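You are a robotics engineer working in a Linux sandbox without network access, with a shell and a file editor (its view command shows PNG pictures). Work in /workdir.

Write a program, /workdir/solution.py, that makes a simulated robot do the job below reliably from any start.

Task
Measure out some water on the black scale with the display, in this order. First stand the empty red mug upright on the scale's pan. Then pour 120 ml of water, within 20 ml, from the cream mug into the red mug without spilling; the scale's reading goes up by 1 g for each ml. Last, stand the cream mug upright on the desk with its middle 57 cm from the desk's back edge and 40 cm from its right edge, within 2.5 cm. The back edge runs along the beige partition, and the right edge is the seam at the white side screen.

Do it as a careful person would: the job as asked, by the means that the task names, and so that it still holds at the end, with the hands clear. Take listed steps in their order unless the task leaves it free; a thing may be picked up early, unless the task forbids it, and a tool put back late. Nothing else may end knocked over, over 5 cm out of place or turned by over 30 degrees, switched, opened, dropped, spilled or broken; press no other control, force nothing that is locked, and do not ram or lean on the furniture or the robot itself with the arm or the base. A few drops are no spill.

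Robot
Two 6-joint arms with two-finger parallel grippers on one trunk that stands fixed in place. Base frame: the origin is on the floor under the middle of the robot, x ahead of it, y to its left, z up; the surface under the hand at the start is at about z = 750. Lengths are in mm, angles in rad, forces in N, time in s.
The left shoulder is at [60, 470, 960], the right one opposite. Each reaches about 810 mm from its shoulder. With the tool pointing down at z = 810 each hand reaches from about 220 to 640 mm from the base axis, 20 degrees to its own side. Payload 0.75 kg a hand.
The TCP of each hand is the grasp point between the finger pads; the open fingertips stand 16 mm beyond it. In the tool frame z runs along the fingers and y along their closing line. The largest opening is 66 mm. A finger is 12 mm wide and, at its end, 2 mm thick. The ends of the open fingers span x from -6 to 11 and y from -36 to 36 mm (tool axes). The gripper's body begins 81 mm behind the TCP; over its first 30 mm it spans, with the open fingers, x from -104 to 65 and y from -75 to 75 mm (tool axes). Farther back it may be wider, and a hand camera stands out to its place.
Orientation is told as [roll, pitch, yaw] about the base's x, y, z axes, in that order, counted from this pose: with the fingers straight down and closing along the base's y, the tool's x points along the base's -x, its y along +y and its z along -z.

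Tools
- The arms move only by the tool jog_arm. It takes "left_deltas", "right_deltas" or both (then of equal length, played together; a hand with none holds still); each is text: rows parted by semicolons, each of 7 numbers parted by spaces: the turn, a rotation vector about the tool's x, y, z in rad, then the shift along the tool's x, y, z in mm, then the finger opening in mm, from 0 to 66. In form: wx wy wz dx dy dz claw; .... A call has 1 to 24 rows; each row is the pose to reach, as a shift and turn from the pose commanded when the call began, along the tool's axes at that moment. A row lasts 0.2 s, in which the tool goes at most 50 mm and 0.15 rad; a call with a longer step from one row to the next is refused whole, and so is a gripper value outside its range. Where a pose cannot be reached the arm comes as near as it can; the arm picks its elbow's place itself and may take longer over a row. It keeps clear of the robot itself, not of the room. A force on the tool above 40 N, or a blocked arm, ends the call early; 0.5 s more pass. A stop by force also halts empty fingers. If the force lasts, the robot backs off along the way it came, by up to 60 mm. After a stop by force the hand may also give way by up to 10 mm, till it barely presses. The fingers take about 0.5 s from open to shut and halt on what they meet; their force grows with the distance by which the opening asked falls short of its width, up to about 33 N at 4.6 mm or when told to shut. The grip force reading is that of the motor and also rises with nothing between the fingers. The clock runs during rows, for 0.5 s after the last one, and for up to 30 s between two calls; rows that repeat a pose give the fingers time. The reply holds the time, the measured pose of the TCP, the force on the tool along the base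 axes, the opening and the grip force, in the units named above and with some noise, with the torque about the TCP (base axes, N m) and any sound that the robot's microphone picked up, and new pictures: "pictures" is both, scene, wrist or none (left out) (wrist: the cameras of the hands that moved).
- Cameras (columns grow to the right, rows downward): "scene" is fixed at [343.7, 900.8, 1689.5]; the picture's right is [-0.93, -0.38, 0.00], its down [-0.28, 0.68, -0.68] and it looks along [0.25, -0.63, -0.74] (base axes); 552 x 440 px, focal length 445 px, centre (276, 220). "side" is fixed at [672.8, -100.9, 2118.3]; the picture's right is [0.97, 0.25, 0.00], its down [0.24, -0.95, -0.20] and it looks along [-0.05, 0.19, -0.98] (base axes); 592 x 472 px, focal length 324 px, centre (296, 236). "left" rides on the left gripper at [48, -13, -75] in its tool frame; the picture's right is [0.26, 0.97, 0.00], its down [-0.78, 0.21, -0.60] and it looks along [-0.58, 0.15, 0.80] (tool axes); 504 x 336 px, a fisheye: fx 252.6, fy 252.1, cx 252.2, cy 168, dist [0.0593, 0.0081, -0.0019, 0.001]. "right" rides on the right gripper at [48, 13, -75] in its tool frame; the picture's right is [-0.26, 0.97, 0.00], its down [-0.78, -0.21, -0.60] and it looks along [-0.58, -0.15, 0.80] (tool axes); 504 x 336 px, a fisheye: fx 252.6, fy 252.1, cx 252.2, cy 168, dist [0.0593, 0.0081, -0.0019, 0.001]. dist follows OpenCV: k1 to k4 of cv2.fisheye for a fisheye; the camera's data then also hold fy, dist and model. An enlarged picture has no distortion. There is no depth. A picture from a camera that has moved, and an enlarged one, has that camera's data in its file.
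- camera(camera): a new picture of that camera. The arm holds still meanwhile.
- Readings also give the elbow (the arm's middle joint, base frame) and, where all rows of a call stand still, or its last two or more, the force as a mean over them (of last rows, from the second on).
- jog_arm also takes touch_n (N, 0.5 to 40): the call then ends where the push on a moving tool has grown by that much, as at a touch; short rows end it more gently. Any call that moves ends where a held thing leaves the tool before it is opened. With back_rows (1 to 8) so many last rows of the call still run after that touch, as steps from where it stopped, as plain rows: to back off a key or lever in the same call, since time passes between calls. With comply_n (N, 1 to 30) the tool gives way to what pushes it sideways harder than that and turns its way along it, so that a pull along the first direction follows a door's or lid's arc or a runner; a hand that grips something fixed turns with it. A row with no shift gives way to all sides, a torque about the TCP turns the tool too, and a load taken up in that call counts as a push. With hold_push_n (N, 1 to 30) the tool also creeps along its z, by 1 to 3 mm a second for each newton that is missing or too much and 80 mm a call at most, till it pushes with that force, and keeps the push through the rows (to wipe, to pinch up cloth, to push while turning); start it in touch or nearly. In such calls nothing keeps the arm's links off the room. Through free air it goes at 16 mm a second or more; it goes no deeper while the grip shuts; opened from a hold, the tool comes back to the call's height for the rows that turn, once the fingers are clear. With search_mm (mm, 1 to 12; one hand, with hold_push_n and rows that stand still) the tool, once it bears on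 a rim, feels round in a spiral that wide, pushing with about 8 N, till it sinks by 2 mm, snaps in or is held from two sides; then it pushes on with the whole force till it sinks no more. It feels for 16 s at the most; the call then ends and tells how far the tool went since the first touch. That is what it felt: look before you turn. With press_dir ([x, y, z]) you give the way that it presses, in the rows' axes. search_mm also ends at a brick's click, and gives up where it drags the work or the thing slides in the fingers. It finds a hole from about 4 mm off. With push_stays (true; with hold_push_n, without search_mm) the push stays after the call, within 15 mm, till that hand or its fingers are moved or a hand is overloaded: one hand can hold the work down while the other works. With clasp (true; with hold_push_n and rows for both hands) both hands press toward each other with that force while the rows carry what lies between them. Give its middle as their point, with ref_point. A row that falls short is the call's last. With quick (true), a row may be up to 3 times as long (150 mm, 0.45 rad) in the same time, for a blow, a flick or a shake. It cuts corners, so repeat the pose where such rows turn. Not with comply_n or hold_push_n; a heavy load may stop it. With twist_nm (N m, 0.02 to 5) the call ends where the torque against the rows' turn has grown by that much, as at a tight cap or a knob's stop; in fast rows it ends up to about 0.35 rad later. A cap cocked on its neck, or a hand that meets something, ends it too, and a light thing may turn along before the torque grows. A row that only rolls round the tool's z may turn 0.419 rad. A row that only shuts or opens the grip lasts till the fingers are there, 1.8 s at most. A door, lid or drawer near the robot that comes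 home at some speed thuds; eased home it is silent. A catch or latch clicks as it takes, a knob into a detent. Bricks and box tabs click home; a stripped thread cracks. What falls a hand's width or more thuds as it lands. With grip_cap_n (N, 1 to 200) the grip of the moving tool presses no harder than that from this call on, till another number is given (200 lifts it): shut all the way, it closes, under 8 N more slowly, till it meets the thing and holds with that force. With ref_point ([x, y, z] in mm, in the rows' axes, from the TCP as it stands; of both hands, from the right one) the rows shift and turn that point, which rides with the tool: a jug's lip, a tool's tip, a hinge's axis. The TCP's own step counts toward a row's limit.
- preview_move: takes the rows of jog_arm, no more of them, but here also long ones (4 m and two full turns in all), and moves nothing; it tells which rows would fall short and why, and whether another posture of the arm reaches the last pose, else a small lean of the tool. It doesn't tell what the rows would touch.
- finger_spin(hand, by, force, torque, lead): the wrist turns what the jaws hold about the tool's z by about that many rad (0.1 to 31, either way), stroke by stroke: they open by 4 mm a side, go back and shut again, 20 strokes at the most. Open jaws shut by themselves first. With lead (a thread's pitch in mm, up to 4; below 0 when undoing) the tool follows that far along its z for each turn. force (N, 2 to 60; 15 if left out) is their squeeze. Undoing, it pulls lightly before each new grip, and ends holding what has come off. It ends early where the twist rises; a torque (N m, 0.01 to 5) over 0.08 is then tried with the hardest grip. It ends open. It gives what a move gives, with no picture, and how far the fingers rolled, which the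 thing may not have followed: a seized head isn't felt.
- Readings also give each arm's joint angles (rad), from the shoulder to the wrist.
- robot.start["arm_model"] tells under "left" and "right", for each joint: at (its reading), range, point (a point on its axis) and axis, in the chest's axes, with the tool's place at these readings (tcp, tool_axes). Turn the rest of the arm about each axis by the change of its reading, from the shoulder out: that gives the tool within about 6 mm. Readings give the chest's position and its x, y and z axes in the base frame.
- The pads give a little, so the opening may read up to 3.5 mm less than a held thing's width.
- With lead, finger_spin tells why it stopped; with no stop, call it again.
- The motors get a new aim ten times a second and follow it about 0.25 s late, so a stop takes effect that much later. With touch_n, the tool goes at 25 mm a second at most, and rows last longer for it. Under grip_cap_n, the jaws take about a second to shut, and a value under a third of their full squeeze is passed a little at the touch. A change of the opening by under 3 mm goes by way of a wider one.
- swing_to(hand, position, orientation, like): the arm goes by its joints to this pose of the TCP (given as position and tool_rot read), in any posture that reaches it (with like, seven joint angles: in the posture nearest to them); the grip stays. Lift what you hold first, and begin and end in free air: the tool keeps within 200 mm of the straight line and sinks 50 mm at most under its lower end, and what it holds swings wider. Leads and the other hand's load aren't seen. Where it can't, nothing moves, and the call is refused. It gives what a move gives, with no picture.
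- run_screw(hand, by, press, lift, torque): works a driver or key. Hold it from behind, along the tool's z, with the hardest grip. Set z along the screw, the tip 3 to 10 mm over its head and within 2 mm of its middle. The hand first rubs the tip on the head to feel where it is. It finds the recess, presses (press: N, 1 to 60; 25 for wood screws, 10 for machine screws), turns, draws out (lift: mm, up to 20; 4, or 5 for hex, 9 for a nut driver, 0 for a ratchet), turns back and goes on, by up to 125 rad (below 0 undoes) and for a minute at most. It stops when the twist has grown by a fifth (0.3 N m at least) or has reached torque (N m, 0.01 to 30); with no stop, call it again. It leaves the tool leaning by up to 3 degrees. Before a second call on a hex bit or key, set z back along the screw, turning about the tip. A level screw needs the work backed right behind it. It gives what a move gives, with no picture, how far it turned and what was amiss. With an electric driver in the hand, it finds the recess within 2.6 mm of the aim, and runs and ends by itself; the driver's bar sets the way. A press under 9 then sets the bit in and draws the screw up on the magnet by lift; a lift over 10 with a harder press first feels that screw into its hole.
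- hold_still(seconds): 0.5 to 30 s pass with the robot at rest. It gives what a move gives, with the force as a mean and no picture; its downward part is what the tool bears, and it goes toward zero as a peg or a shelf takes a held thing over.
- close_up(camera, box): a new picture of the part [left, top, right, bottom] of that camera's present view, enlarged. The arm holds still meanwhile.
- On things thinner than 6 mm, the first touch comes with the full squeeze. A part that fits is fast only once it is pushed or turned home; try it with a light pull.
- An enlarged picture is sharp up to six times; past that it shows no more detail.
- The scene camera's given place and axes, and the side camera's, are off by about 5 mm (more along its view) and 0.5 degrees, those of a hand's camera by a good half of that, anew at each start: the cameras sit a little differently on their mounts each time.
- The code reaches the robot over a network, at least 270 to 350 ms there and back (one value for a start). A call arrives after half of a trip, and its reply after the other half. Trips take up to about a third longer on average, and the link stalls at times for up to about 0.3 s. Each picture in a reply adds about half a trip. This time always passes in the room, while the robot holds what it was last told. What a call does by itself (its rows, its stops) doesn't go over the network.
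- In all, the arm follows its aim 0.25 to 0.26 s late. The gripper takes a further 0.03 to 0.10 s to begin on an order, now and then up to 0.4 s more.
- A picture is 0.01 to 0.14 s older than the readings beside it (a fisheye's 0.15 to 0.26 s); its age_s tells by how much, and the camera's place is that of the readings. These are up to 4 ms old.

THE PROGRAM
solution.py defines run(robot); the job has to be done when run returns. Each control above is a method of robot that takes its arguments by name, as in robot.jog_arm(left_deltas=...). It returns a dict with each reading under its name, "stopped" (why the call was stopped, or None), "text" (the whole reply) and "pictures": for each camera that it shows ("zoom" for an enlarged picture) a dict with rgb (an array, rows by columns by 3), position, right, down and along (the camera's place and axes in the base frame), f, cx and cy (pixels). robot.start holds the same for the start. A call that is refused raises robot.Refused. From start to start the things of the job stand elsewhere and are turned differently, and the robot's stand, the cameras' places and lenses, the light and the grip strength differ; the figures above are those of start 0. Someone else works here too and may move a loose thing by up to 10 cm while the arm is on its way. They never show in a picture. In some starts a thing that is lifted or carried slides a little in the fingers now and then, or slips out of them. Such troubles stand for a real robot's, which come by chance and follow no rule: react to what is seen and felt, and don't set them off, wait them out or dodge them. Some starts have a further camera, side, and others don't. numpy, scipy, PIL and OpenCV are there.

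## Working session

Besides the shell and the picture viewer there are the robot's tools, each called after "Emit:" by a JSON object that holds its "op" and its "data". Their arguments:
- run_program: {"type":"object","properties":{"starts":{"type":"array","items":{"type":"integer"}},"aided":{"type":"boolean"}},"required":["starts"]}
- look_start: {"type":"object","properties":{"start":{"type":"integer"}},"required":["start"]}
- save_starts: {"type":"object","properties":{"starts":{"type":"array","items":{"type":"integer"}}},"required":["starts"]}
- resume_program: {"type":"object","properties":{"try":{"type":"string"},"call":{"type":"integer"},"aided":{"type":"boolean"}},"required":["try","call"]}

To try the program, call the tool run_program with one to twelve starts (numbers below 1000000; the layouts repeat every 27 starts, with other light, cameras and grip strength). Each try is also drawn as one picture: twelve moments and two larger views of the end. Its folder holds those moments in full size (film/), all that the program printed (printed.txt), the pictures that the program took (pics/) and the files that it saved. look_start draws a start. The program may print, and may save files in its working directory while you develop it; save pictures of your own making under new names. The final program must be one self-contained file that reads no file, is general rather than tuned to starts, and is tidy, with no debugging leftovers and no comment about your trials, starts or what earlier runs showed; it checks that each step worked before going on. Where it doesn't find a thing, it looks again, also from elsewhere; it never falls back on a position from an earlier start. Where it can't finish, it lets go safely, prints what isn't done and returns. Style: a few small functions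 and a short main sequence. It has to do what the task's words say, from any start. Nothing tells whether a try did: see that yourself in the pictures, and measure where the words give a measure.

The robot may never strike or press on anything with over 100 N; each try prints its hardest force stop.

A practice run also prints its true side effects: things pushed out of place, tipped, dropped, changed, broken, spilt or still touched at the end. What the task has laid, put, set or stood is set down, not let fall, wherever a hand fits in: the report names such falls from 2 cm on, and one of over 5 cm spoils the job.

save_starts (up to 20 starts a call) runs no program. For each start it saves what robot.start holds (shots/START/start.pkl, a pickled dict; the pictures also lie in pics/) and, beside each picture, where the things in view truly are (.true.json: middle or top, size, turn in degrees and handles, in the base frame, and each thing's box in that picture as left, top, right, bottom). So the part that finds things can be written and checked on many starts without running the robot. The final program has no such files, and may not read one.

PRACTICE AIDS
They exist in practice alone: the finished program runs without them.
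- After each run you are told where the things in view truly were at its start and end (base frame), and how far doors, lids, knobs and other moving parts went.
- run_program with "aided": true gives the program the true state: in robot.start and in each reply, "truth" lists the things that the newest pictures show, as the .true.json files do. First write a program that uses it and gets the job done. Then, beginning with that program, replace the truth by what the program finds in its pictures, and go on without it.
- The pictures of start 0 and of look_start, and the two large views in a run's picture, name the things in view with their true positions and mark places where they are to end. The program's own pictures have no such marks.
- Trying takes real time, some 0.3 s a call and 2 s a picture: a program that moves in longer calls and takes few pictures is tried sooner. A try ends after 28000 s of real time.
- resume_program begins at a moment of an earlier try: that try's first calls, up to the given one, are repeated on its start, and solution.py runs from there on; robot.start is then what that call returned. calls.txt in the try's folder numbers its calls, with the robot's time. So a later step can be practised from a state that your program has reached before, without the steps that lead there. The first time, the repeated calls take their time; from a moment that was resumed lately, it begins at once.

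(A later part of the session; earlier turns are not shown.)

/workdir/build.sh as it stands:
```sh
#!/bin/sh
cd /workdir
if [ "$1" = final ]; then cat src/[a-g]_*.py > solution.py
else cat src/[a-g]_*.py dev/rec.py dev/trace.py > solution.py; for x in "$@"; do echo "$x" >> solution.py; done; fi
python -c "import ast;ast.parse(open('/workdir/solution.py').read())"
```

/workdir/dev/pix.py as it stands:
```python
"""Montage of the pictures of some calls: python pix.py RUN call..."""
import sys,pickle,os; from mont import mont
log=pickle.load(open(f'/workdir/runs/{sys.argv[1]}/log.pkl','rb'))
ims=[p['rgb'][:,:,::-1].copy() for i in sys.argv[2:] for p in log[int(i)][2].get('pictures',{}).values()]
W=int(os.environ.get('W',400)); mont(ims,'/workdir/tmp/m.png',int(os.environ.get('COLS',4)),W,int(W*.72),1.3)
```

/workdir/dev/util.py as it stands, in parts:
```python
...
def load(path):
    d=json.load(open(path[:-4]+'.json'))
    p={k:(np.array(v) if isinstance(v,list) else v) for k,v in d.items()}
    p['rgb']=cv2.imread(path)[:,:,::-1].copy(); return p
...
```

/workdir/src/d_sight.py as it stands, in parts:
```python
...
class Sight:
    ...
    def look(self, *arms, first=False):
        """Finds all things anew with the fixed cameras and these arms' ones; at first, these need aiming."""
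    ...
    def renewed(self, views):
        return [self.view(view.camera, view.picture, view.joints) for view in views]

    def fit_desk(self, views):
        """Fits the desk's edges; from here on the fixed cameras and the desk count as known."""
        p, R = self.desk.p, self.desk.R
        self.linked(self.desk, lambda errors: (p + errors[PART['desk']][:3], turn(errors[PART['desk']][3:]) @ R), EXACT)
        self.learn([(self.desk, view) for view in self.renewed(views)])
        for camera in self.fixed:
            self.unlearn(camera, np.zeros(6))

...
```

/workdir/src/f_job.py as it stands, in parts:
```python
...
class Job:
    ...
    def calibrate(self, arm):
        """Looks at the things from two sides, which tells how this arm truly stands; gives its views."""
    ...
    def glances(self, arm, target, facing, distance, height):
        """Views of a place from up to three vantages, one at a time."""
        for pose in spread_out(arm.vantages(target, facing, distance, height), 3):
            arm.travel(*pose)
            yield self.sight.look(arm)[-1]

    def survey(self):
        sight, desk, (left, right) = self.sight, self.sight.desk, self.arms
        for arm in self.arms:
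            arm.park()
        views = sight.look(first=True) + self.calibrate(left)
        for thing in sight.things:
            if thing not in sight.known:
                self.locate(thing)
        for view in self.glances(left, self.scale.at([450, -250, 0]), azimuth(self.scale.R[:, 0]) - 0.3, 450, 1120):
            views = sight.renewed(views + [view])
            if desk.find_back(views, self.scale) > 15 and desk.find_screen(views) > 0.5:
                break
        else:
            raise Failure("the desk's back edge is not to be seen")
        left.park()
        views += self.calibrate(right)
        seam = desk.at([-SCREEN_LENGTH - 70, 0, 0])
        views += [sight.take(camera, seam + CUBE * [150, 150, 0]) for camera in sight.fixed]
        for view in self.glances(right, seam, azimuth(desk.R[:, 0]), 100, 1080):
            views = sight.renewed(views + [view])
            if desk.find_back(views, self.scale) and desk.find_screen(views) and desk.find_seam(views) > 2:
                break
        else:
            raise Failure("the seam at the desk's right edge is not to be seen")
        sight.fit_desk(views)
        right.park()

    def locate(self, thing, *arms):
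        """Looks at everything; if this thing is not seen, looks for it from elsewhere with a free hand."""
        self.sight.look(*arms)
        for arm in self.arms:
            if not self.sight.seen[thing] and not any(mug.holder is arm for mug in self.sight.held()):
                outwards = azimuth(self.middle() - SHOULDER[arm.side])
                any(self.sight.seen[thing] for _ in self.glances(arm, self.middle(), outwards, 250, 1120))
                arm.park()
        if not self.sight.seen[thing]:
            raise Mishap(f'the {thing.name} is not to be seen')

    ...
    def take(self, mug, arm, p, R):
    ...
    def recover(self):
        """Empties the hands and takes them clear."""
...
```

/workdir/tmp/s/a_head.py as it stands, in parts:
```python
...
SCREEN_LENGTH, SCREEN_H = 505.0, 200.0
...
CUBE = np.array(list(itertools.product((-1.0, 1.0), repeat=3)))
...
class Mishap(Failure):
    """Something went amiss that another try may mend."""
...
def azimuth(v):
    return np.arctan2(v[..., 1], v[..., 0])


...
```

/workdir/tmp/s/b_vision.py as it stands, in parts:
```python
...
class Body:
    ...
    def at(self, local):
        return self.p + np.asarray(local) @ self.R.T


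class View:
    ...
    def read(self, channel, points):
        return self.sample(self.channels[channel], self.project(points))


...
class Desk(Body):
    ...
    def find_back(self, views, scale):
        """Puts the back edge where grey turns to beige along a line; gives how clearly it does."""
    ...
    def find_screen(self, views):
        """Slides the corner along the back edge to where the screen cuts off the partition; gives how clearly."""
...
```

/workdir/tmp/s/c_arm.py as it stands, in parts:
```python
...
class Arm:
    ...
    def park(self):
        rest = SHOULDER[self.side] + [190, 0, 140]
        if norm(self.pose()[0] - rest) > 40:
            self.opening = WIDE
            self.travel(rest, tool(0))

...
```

```bash
cd /workdir/dev; for f in ../runs/03[2-9]*/trace.txt; do if [ $(grep -c 'find_back' $f) -gt 2 ] || grep -q "find_seam [12]\." $f; then echo $f; grep -h "find_s" $f | cut -c14-100 | tr '\n' ';'; echo; fi; done; cat trace.py | head -60
```

```text
../runs/034_start117/trace.txt
 find_screen 1.8 [495.  -80.5 750. ]; find_screen 1.8 [501.2 -69.9 749.8]; find_seam 2.7 [501.2 -69.9 749.8];
../runs/034_start136/trace.txt
 find_screen 0.0 [ 335.6 -208.   750. ]; find_screen 0.1 [522.2 -33.7 749.9]; find_screen 0.6 [521.6 -32.8 749.9]; find_screen 1.3 [508.7 -45.1 749.9]; find_seam 3.3 [496.4 -56.9 749.9];
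../runs/034_start137/trace.txt
 find_screen 0.2 [517.7 -23.2 750. ]; find_screen 0.7 [513.9 -27.3 750. ]; find_screen 0.8 [505.8 -31.5 749.9]; find_seam 1.9 [489.9 -46.8 749.9]; find_screen 0.8 [505.7 -31.6 749.9]; find_seam 2.4 [489.9 -46.8 749.9];
../runs/035_start117/trace.txt
 find_screen 1.8 [494.5 -80.9 750. ]; find_screen 1.8 [501.5 -69.9 749.8]; find_seam 2.5 [501.5 -69.9 749.8];
../runs/035_start136/trace.txt
 find_screen 0.0 [ 339.2 -204.6  749.9]; find_screen 0.1 [522.1 -33.7 749.9]; find_screen 0.6 [513.1 -44.4 749.9]; find_screen 0.6 [511.7 -48.  749.9]; find_seam 3.2 [498.7 -60.5 749.9];
../runs/035_start137/trace.txt
 find_screen 0.2 [517.6 -23.2 750. ]; find_screen 0.7 [517.4 -24.  750. ]; find_screen 1.5 [505.7 -31.9 749.9]; find_seam 2.0 [489.1 -47.9 749.9];
../runs/036_start136/trace.txt
 find_screen 0.0 [ 339.2 -204.6  749.9]; find_screen 0.2 [522.1 -33.8 749.9]; find_screen 0.7 [521.6 -32.9 749.9]; find_screen 1.4 [508.5 -45.  749.9]; find_seam 3.3 [496.2 -56.8 749.9];
../runs/036_start137/trace.txt
 find_screen 0.2 [517.5 -23.2 750. ]; find_screen 0.7 [514.4 -21.  750. ]; find_screen 0.8 [505.4 -31.6 749.9]; find_seam 1.9 [490.3 -46.2 749.9]; find_screen 0.8 [505.4 -31.7 749.9]; find_seam 2.8 [490.3 -46.3 749.9];
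../runs/037_start136/trace.txt
 find_screen 0.0 [ 339.1 -204.2  749.9]; find_screen 0.1 [522.  -33.3 749.9]; find_screen 0.6 [510.2 -41.2 749.9]; find_screen 0.6 [508.7 -44.9 749.9]; find_seam 3.1 [496.5 -56.7 749.9];
../runs/037_start171/trace.txt
 find_screen 1.8 [511.5 -44.6 749.9]; find_screen 1.8 [512.4 -46.  749.8]; find_seam 2.7 [503.  -55.  749.8];


# ---- development only: trace
import time as _time, traceback as _tb
_OUT = open('trace.txt', 'w'); _J = {}
def T(*a):
    if 'robot' not in _J: return
    r = _J['robot']; print(f'[{len(r.log) - 1:3d} t={r.t:5.0f}]', *a, file=_OUT, flush=True)
def _truth():
    out = {}
    for n, kw, r in _J['robot'].log[-4:]:
        if isinstance(r, dict):
            for t in (r.get('truth') or []): out[(t['name'], tuple(t.get('centre', t.get('top', ()))))] = t
    return list(out.values())
def _wrap(cls, name, after=None, before=None):
    f = getattr(cls, name)
    def g(self, *a, **k):
        if before: before(self, *a, **k)
        r = f(self, *a, **k)
        if after: after(self, r, *a, **k)
        return r
    setattr(cls, name, g)
def _hd(h): return f'r{norm(h[0][:2]):.0f} bite{MUG_H - h[0][2]:.0f} lean{np.arcsin(h[1][:, 2] @ heading(azimuth(h[0]) + np.pi / 2)) / DEG:.0f} roll{np.arcsin(h[1][:, 2] @ heading(azimuth(h[0]))) / DEG:.0f}' if h else ''
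def _after_look(s, views, *a, **k):
    th = _truth(); out = 'look ' + ''.join(v.camera[0:2] + ' ' for v in views)
    for t in s.things:
        out += f"| {t.name} {''.join(v.camera[:2] for v in s.seen[t])} "
        if t.name == 'scale':
            c = [x for x in th if x['name'] == 'post scale pan']
            if c: out += f"{(t.at(PAN_AT) - c[-1]['top']).round().astype(int)}"
        else:
            mid = t.at([19, 0, 47.5]); c = [x for x in th if x['name'] == 'mug']
            if c:
                x = min(c, key=lambda x: norm(mid - x['centre']))
                out += f"{(mid - x['centre']).round().astype(int)} h{wrap(azimuth(t.R[:, 0]) - x['yaw'] * DEG) / DEG:.0f}"
                if t.holder or x['tilt']: out += f" tilt {np.arccos(min(t.R[2, 2], 1)) / DEG:.1f}/{x['tilt']} hold {_hd(t.hold)} gap {t.holder.gap if t.holder else ''}" + (f" raw {MUG_H - (forward(t.holder.side, t.holder.joints + t.holder.offsets)[0] - t.p) @ t.R[:, 2]:.0f}" if t.holder else '')
    T(out + ''.join(f' | play {x.side[0]} {x.play / DEG}' for x in a))
_wrap(Sight, 'look', _after_look)
_wrap(Scale, 'display', lambda s, r, v: T('display', v.camera, r))
for _n in ('find_back', 'find_screen', 'find_seam'): _wrap(Desk, _n, lambda s, r, *a, n=_n: T(n, round(float(r), 1), s.at([-570, 400, 0])))
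_wrap(Job, 'take', before=lambda s, m, a, p, R: T('TAKE', m.name.split()[0], a.side, p, 'lean', round(np.arccos(-R[2, 2]) / DEG), 'facing', round(azimuth(R[:, 1]) / DEG - 90), 'grip-handle', round(wrap(azimuth(p - m.p) - azimuth(m.R[:, 0])) / DEG)))
_wrap(Job, 'set_down', before=lambda s, m, f, R: T('SET', m.name, f, 'handle', round(azimuth(R[:, 0]) / DEG)))
_wrap(Job, 'relay', lambda s, r, m, l, d: T('relay', r, d))
_wrap(Job, 'weigh', lambda s, r, *a: T('WEIGH', s.poured + s.tare))
_wrap(Planner, 'route', lambda s, r, *a: T('route', [p.round().astype(int).tolist() for p, R in r]))
_wrap(Arm, 'settle', lambda s, r, p, R, **k: T('settle', s.side, p, s.pose()[0] - p, turn_of(s.pose()[1] @ R.T) / DEG, 'elbow', round(s.joints[2], 2), 'M', round(moments(s.side, s.joints, s.load)[1], 2)))
_burst = burst
def burst(flow, top):
    T('BURST', round(flow, 1), round(top, 1)); return _burst(flow, top)
_init = Job.__init__
def _i(self, robot): _J['job'] = self; _init(self, robot)
Job.__init__ = _i
_mi = Failure.__init__
def _m(self, *a): T('!!!', type(self).__name__, *a); _mi(self, *a)
Failure.__init__ = _m
_run = run
def run(robot):
    robot = _J['robot'] = Recorder(robot, DROP_SIDE)
    try: _run(robot)
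    except Exception:
```

```bash
cd /workdir/dev; sed -n 1,14p ../runs/037_start136/trace.txt | cut -c1-150; python - <<'E'
import pickle
log=pickle.load(open('/workdir/runs/037_start136/log.pkl','rb'))
print([(i,list(r.get('pictures',{}))) for i,(n,a,r) in enumerate(log[:50]) if isinstance(r,dict) and r.get('pictures')])
E
```

```text
[  5 t=   11] look sc | scale sc [4 5 0]| red mug  [-406  -11    0] h-39| cream mug  [-406  -11    0] h-39
[  9 t=   18] look sc le | scale lesc [9 7 0]| red mug  [-406  -11    0] h-39| cream mug scle [7 6 1] h-5 | play l [ 0.  -0.  -0.  -0.1  0.   0. ]
[ 13 t=   26] look sc le | scale lesc [9 9 0]| red mug scle [ 8 10  1] h1| cream mug scle [7 8 1] h-5 | play l [ 0.  -0.   0.   0.   0.1 -0.1]
[ 17 t=   32] look sc le | scale sc [9 8 0]| red mug  [ 8 10  1] h1| cream mug lesc [7 7 1] h-5 | play l [ 0.   0.   0.   0.1  0.1 -0. ]
[ 17 t=   32] find_back 32.7 [912.9 331.5 749.9]
[ 17 t=   32] find_screen 0.0 [ 339.1 -204.2  749.9]
[ 21 t=   38] look sc le | scale sc [9 8 0]| red mug  [ 8 10  1] h1| cream mug scle [7 7 1] h-5 | play l [ 0.   0.1  0.   0.1  0.1 -0. ]
[ 21 t=   38] find_back 39.9 [913.3 331.5 749.9]
[ 21 t=   38] find_screen 0.1 [522.  -33.3 749.9]
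[ 25 t=   45] look sc le | scale lesc [8 9 0]| red mug  [ 8 10  1] h1| cream mug scle [6 8 1] h-5 | play l [-0.   0.   0.   0.1  0.   0.1]
[ 25 t=   45] find_back 60.9 [906.1 340.5 749.9]
[ 25 t=   45] find_screen 0.6 [510.2 -41.2 749.9]
[ 30 t=   58] look sc ri | scale scri [6 6 0]| red mug risc [7 8 1] h-4| cream mug risc [4 6 1] h-5 | play r [ 0.   0.  -0.  -0.1 -0.   0. ]
[ 34 t=   66] look sc ri | scale risc [6 6 0]| red mug risc [8 7 1] h-4| cream mug risc [5 3 1] h0 | play r [ 0.   0.   0.  -0.1  0.  -0. ]
[(0, ['scene', 'right', 'left']), (5, ['scene']), (7, ['scene']), (9, ['left']), (11, ['scene']), (13, ['left']), (15, ['zoom']), (17, ['left']), (19, ['zoom']), (21, ['left']), (23, ['zoom']), (25, ['left']), (28, ['scene']), (30, ['right']), (32, ['scene']), (34, ['right']), (35, ['zoom']), (37, ['zoom']), (39, ['right']), (42, ['zoom']), (44, ['zoom']), (46, ['left'])]
```

```bash
cd /workdir/dev; W=480 COLS=4 python pix.py 037_start136 0 5 9 13 17 21 25 28 30 34 35 39 2>&1 | tail -2
```

```text
(no output)
```

View /workdir/tmp/m.png

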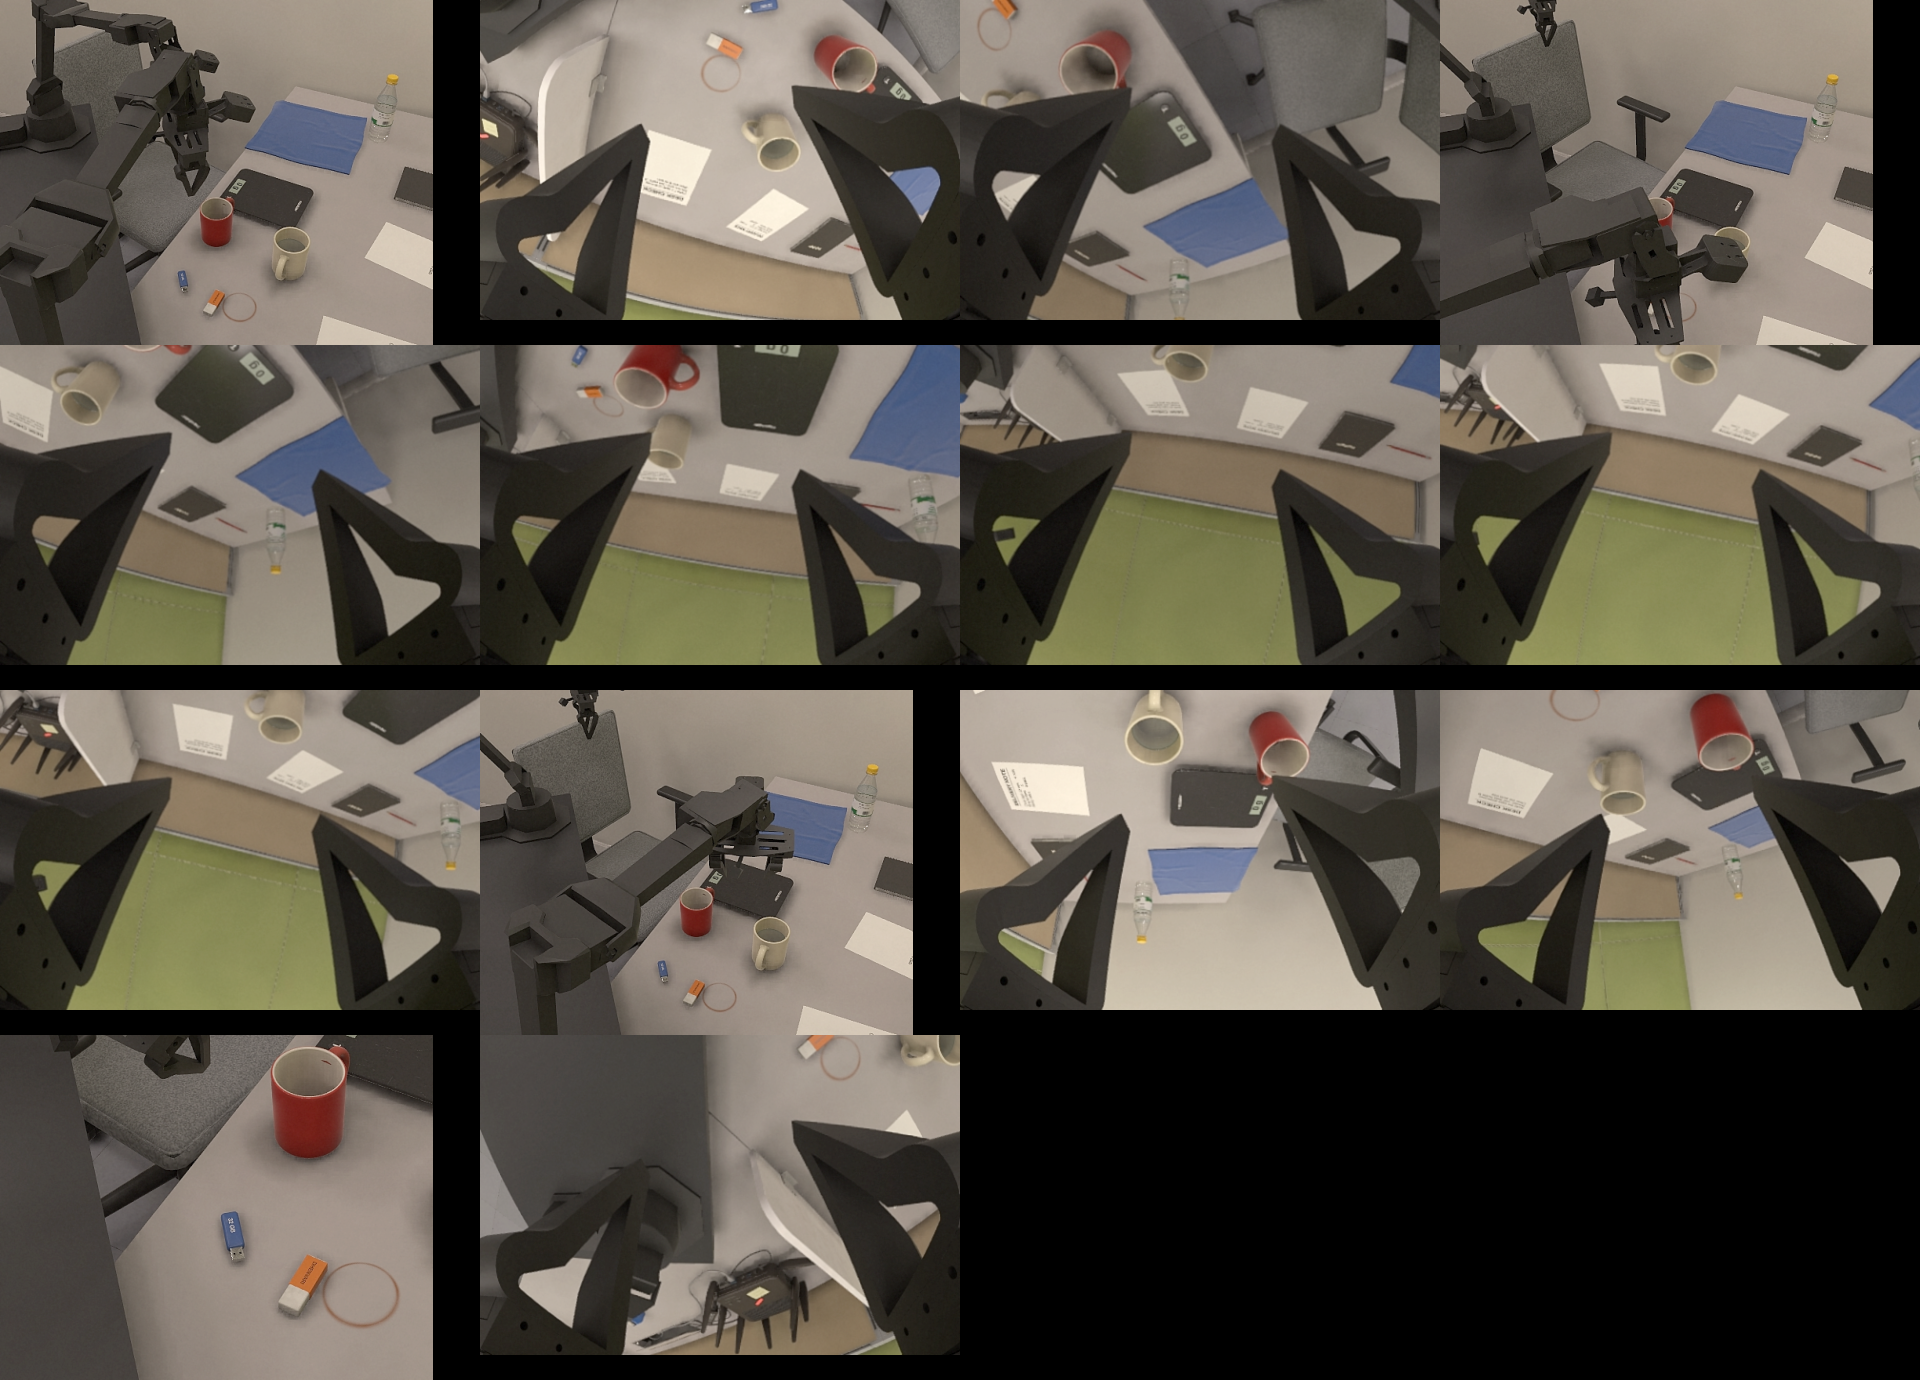

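```bash
cd /workdir; cp -r src old/src14; python - <<'E'
p='src/f_job.py'; s=open(p).read()
old=s[s.index("    def survey(self):"):s.index("    def locate(self")]
new='''    def find_corner(self, arm, views):
        """Looks along the back edge till it and the side screen are found; gives all views so far."""
        desk, ahead = self.sight.desk, azimuth(self.scale.R[:, 0]) - 0.3
        for across in (-250, -550, -400, -750):
            views += itertools.islice(self.glances(arm, self.scale.at([450, across, 0]), ahead, 450, 1120), 1)
            views = self.sight.renewed(views)
            if desk.find_back(views, self.scale) > 15 and desk.find_screen(views) > 0.5:
                return views
        raise Mishap("the desk's back edge and the side screen are not to be seen")

    def find_seam(self, arm, views):
        """Looks at the desk before the side screen till the seam stands out; gives all views so far."""
        sight, desk = self.sight, self.sight.desk
        seam = desk.at([-SCREEN_LENGTH - 70, 0, 0])
        views += [sight.take(camera, seam + CUBE * [150, 150, 0]) for camera in sight.fixed]
        for least, view in zip((2, 2, 1.4), self.glances(arm, seam, azimuth(desk.R[:, 0]), 100, 1080)):
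            views = sight.renewed(views + [view])
            if desk.find_back(views, self.scale) and desk.find_screen(views) and desk.find_seam(views) > least:
                return views
        raise Mishap("the seam at the desk's right edge is not to be seen")

    def survey(self):
        sight, (left, right) = self.sight, self.arms
        self.recover()
        views = sight.look(first=True) + self.calibrate(left)
        for thing in sight.things:
            if thing not in sight.known:
                self.locate(thing)
        views = self.find_corner(left, views)
        left.park()
        sight.fit_desk(self.find_seam(right, views + self.calibrate(right)))
        right.park()

'''
open(p,'w').write(s.replace(old,new))
E
awk 'length>120' src/*.py; ./build.sh "DROP_SIDE=True"
```

```text
(no output)
```

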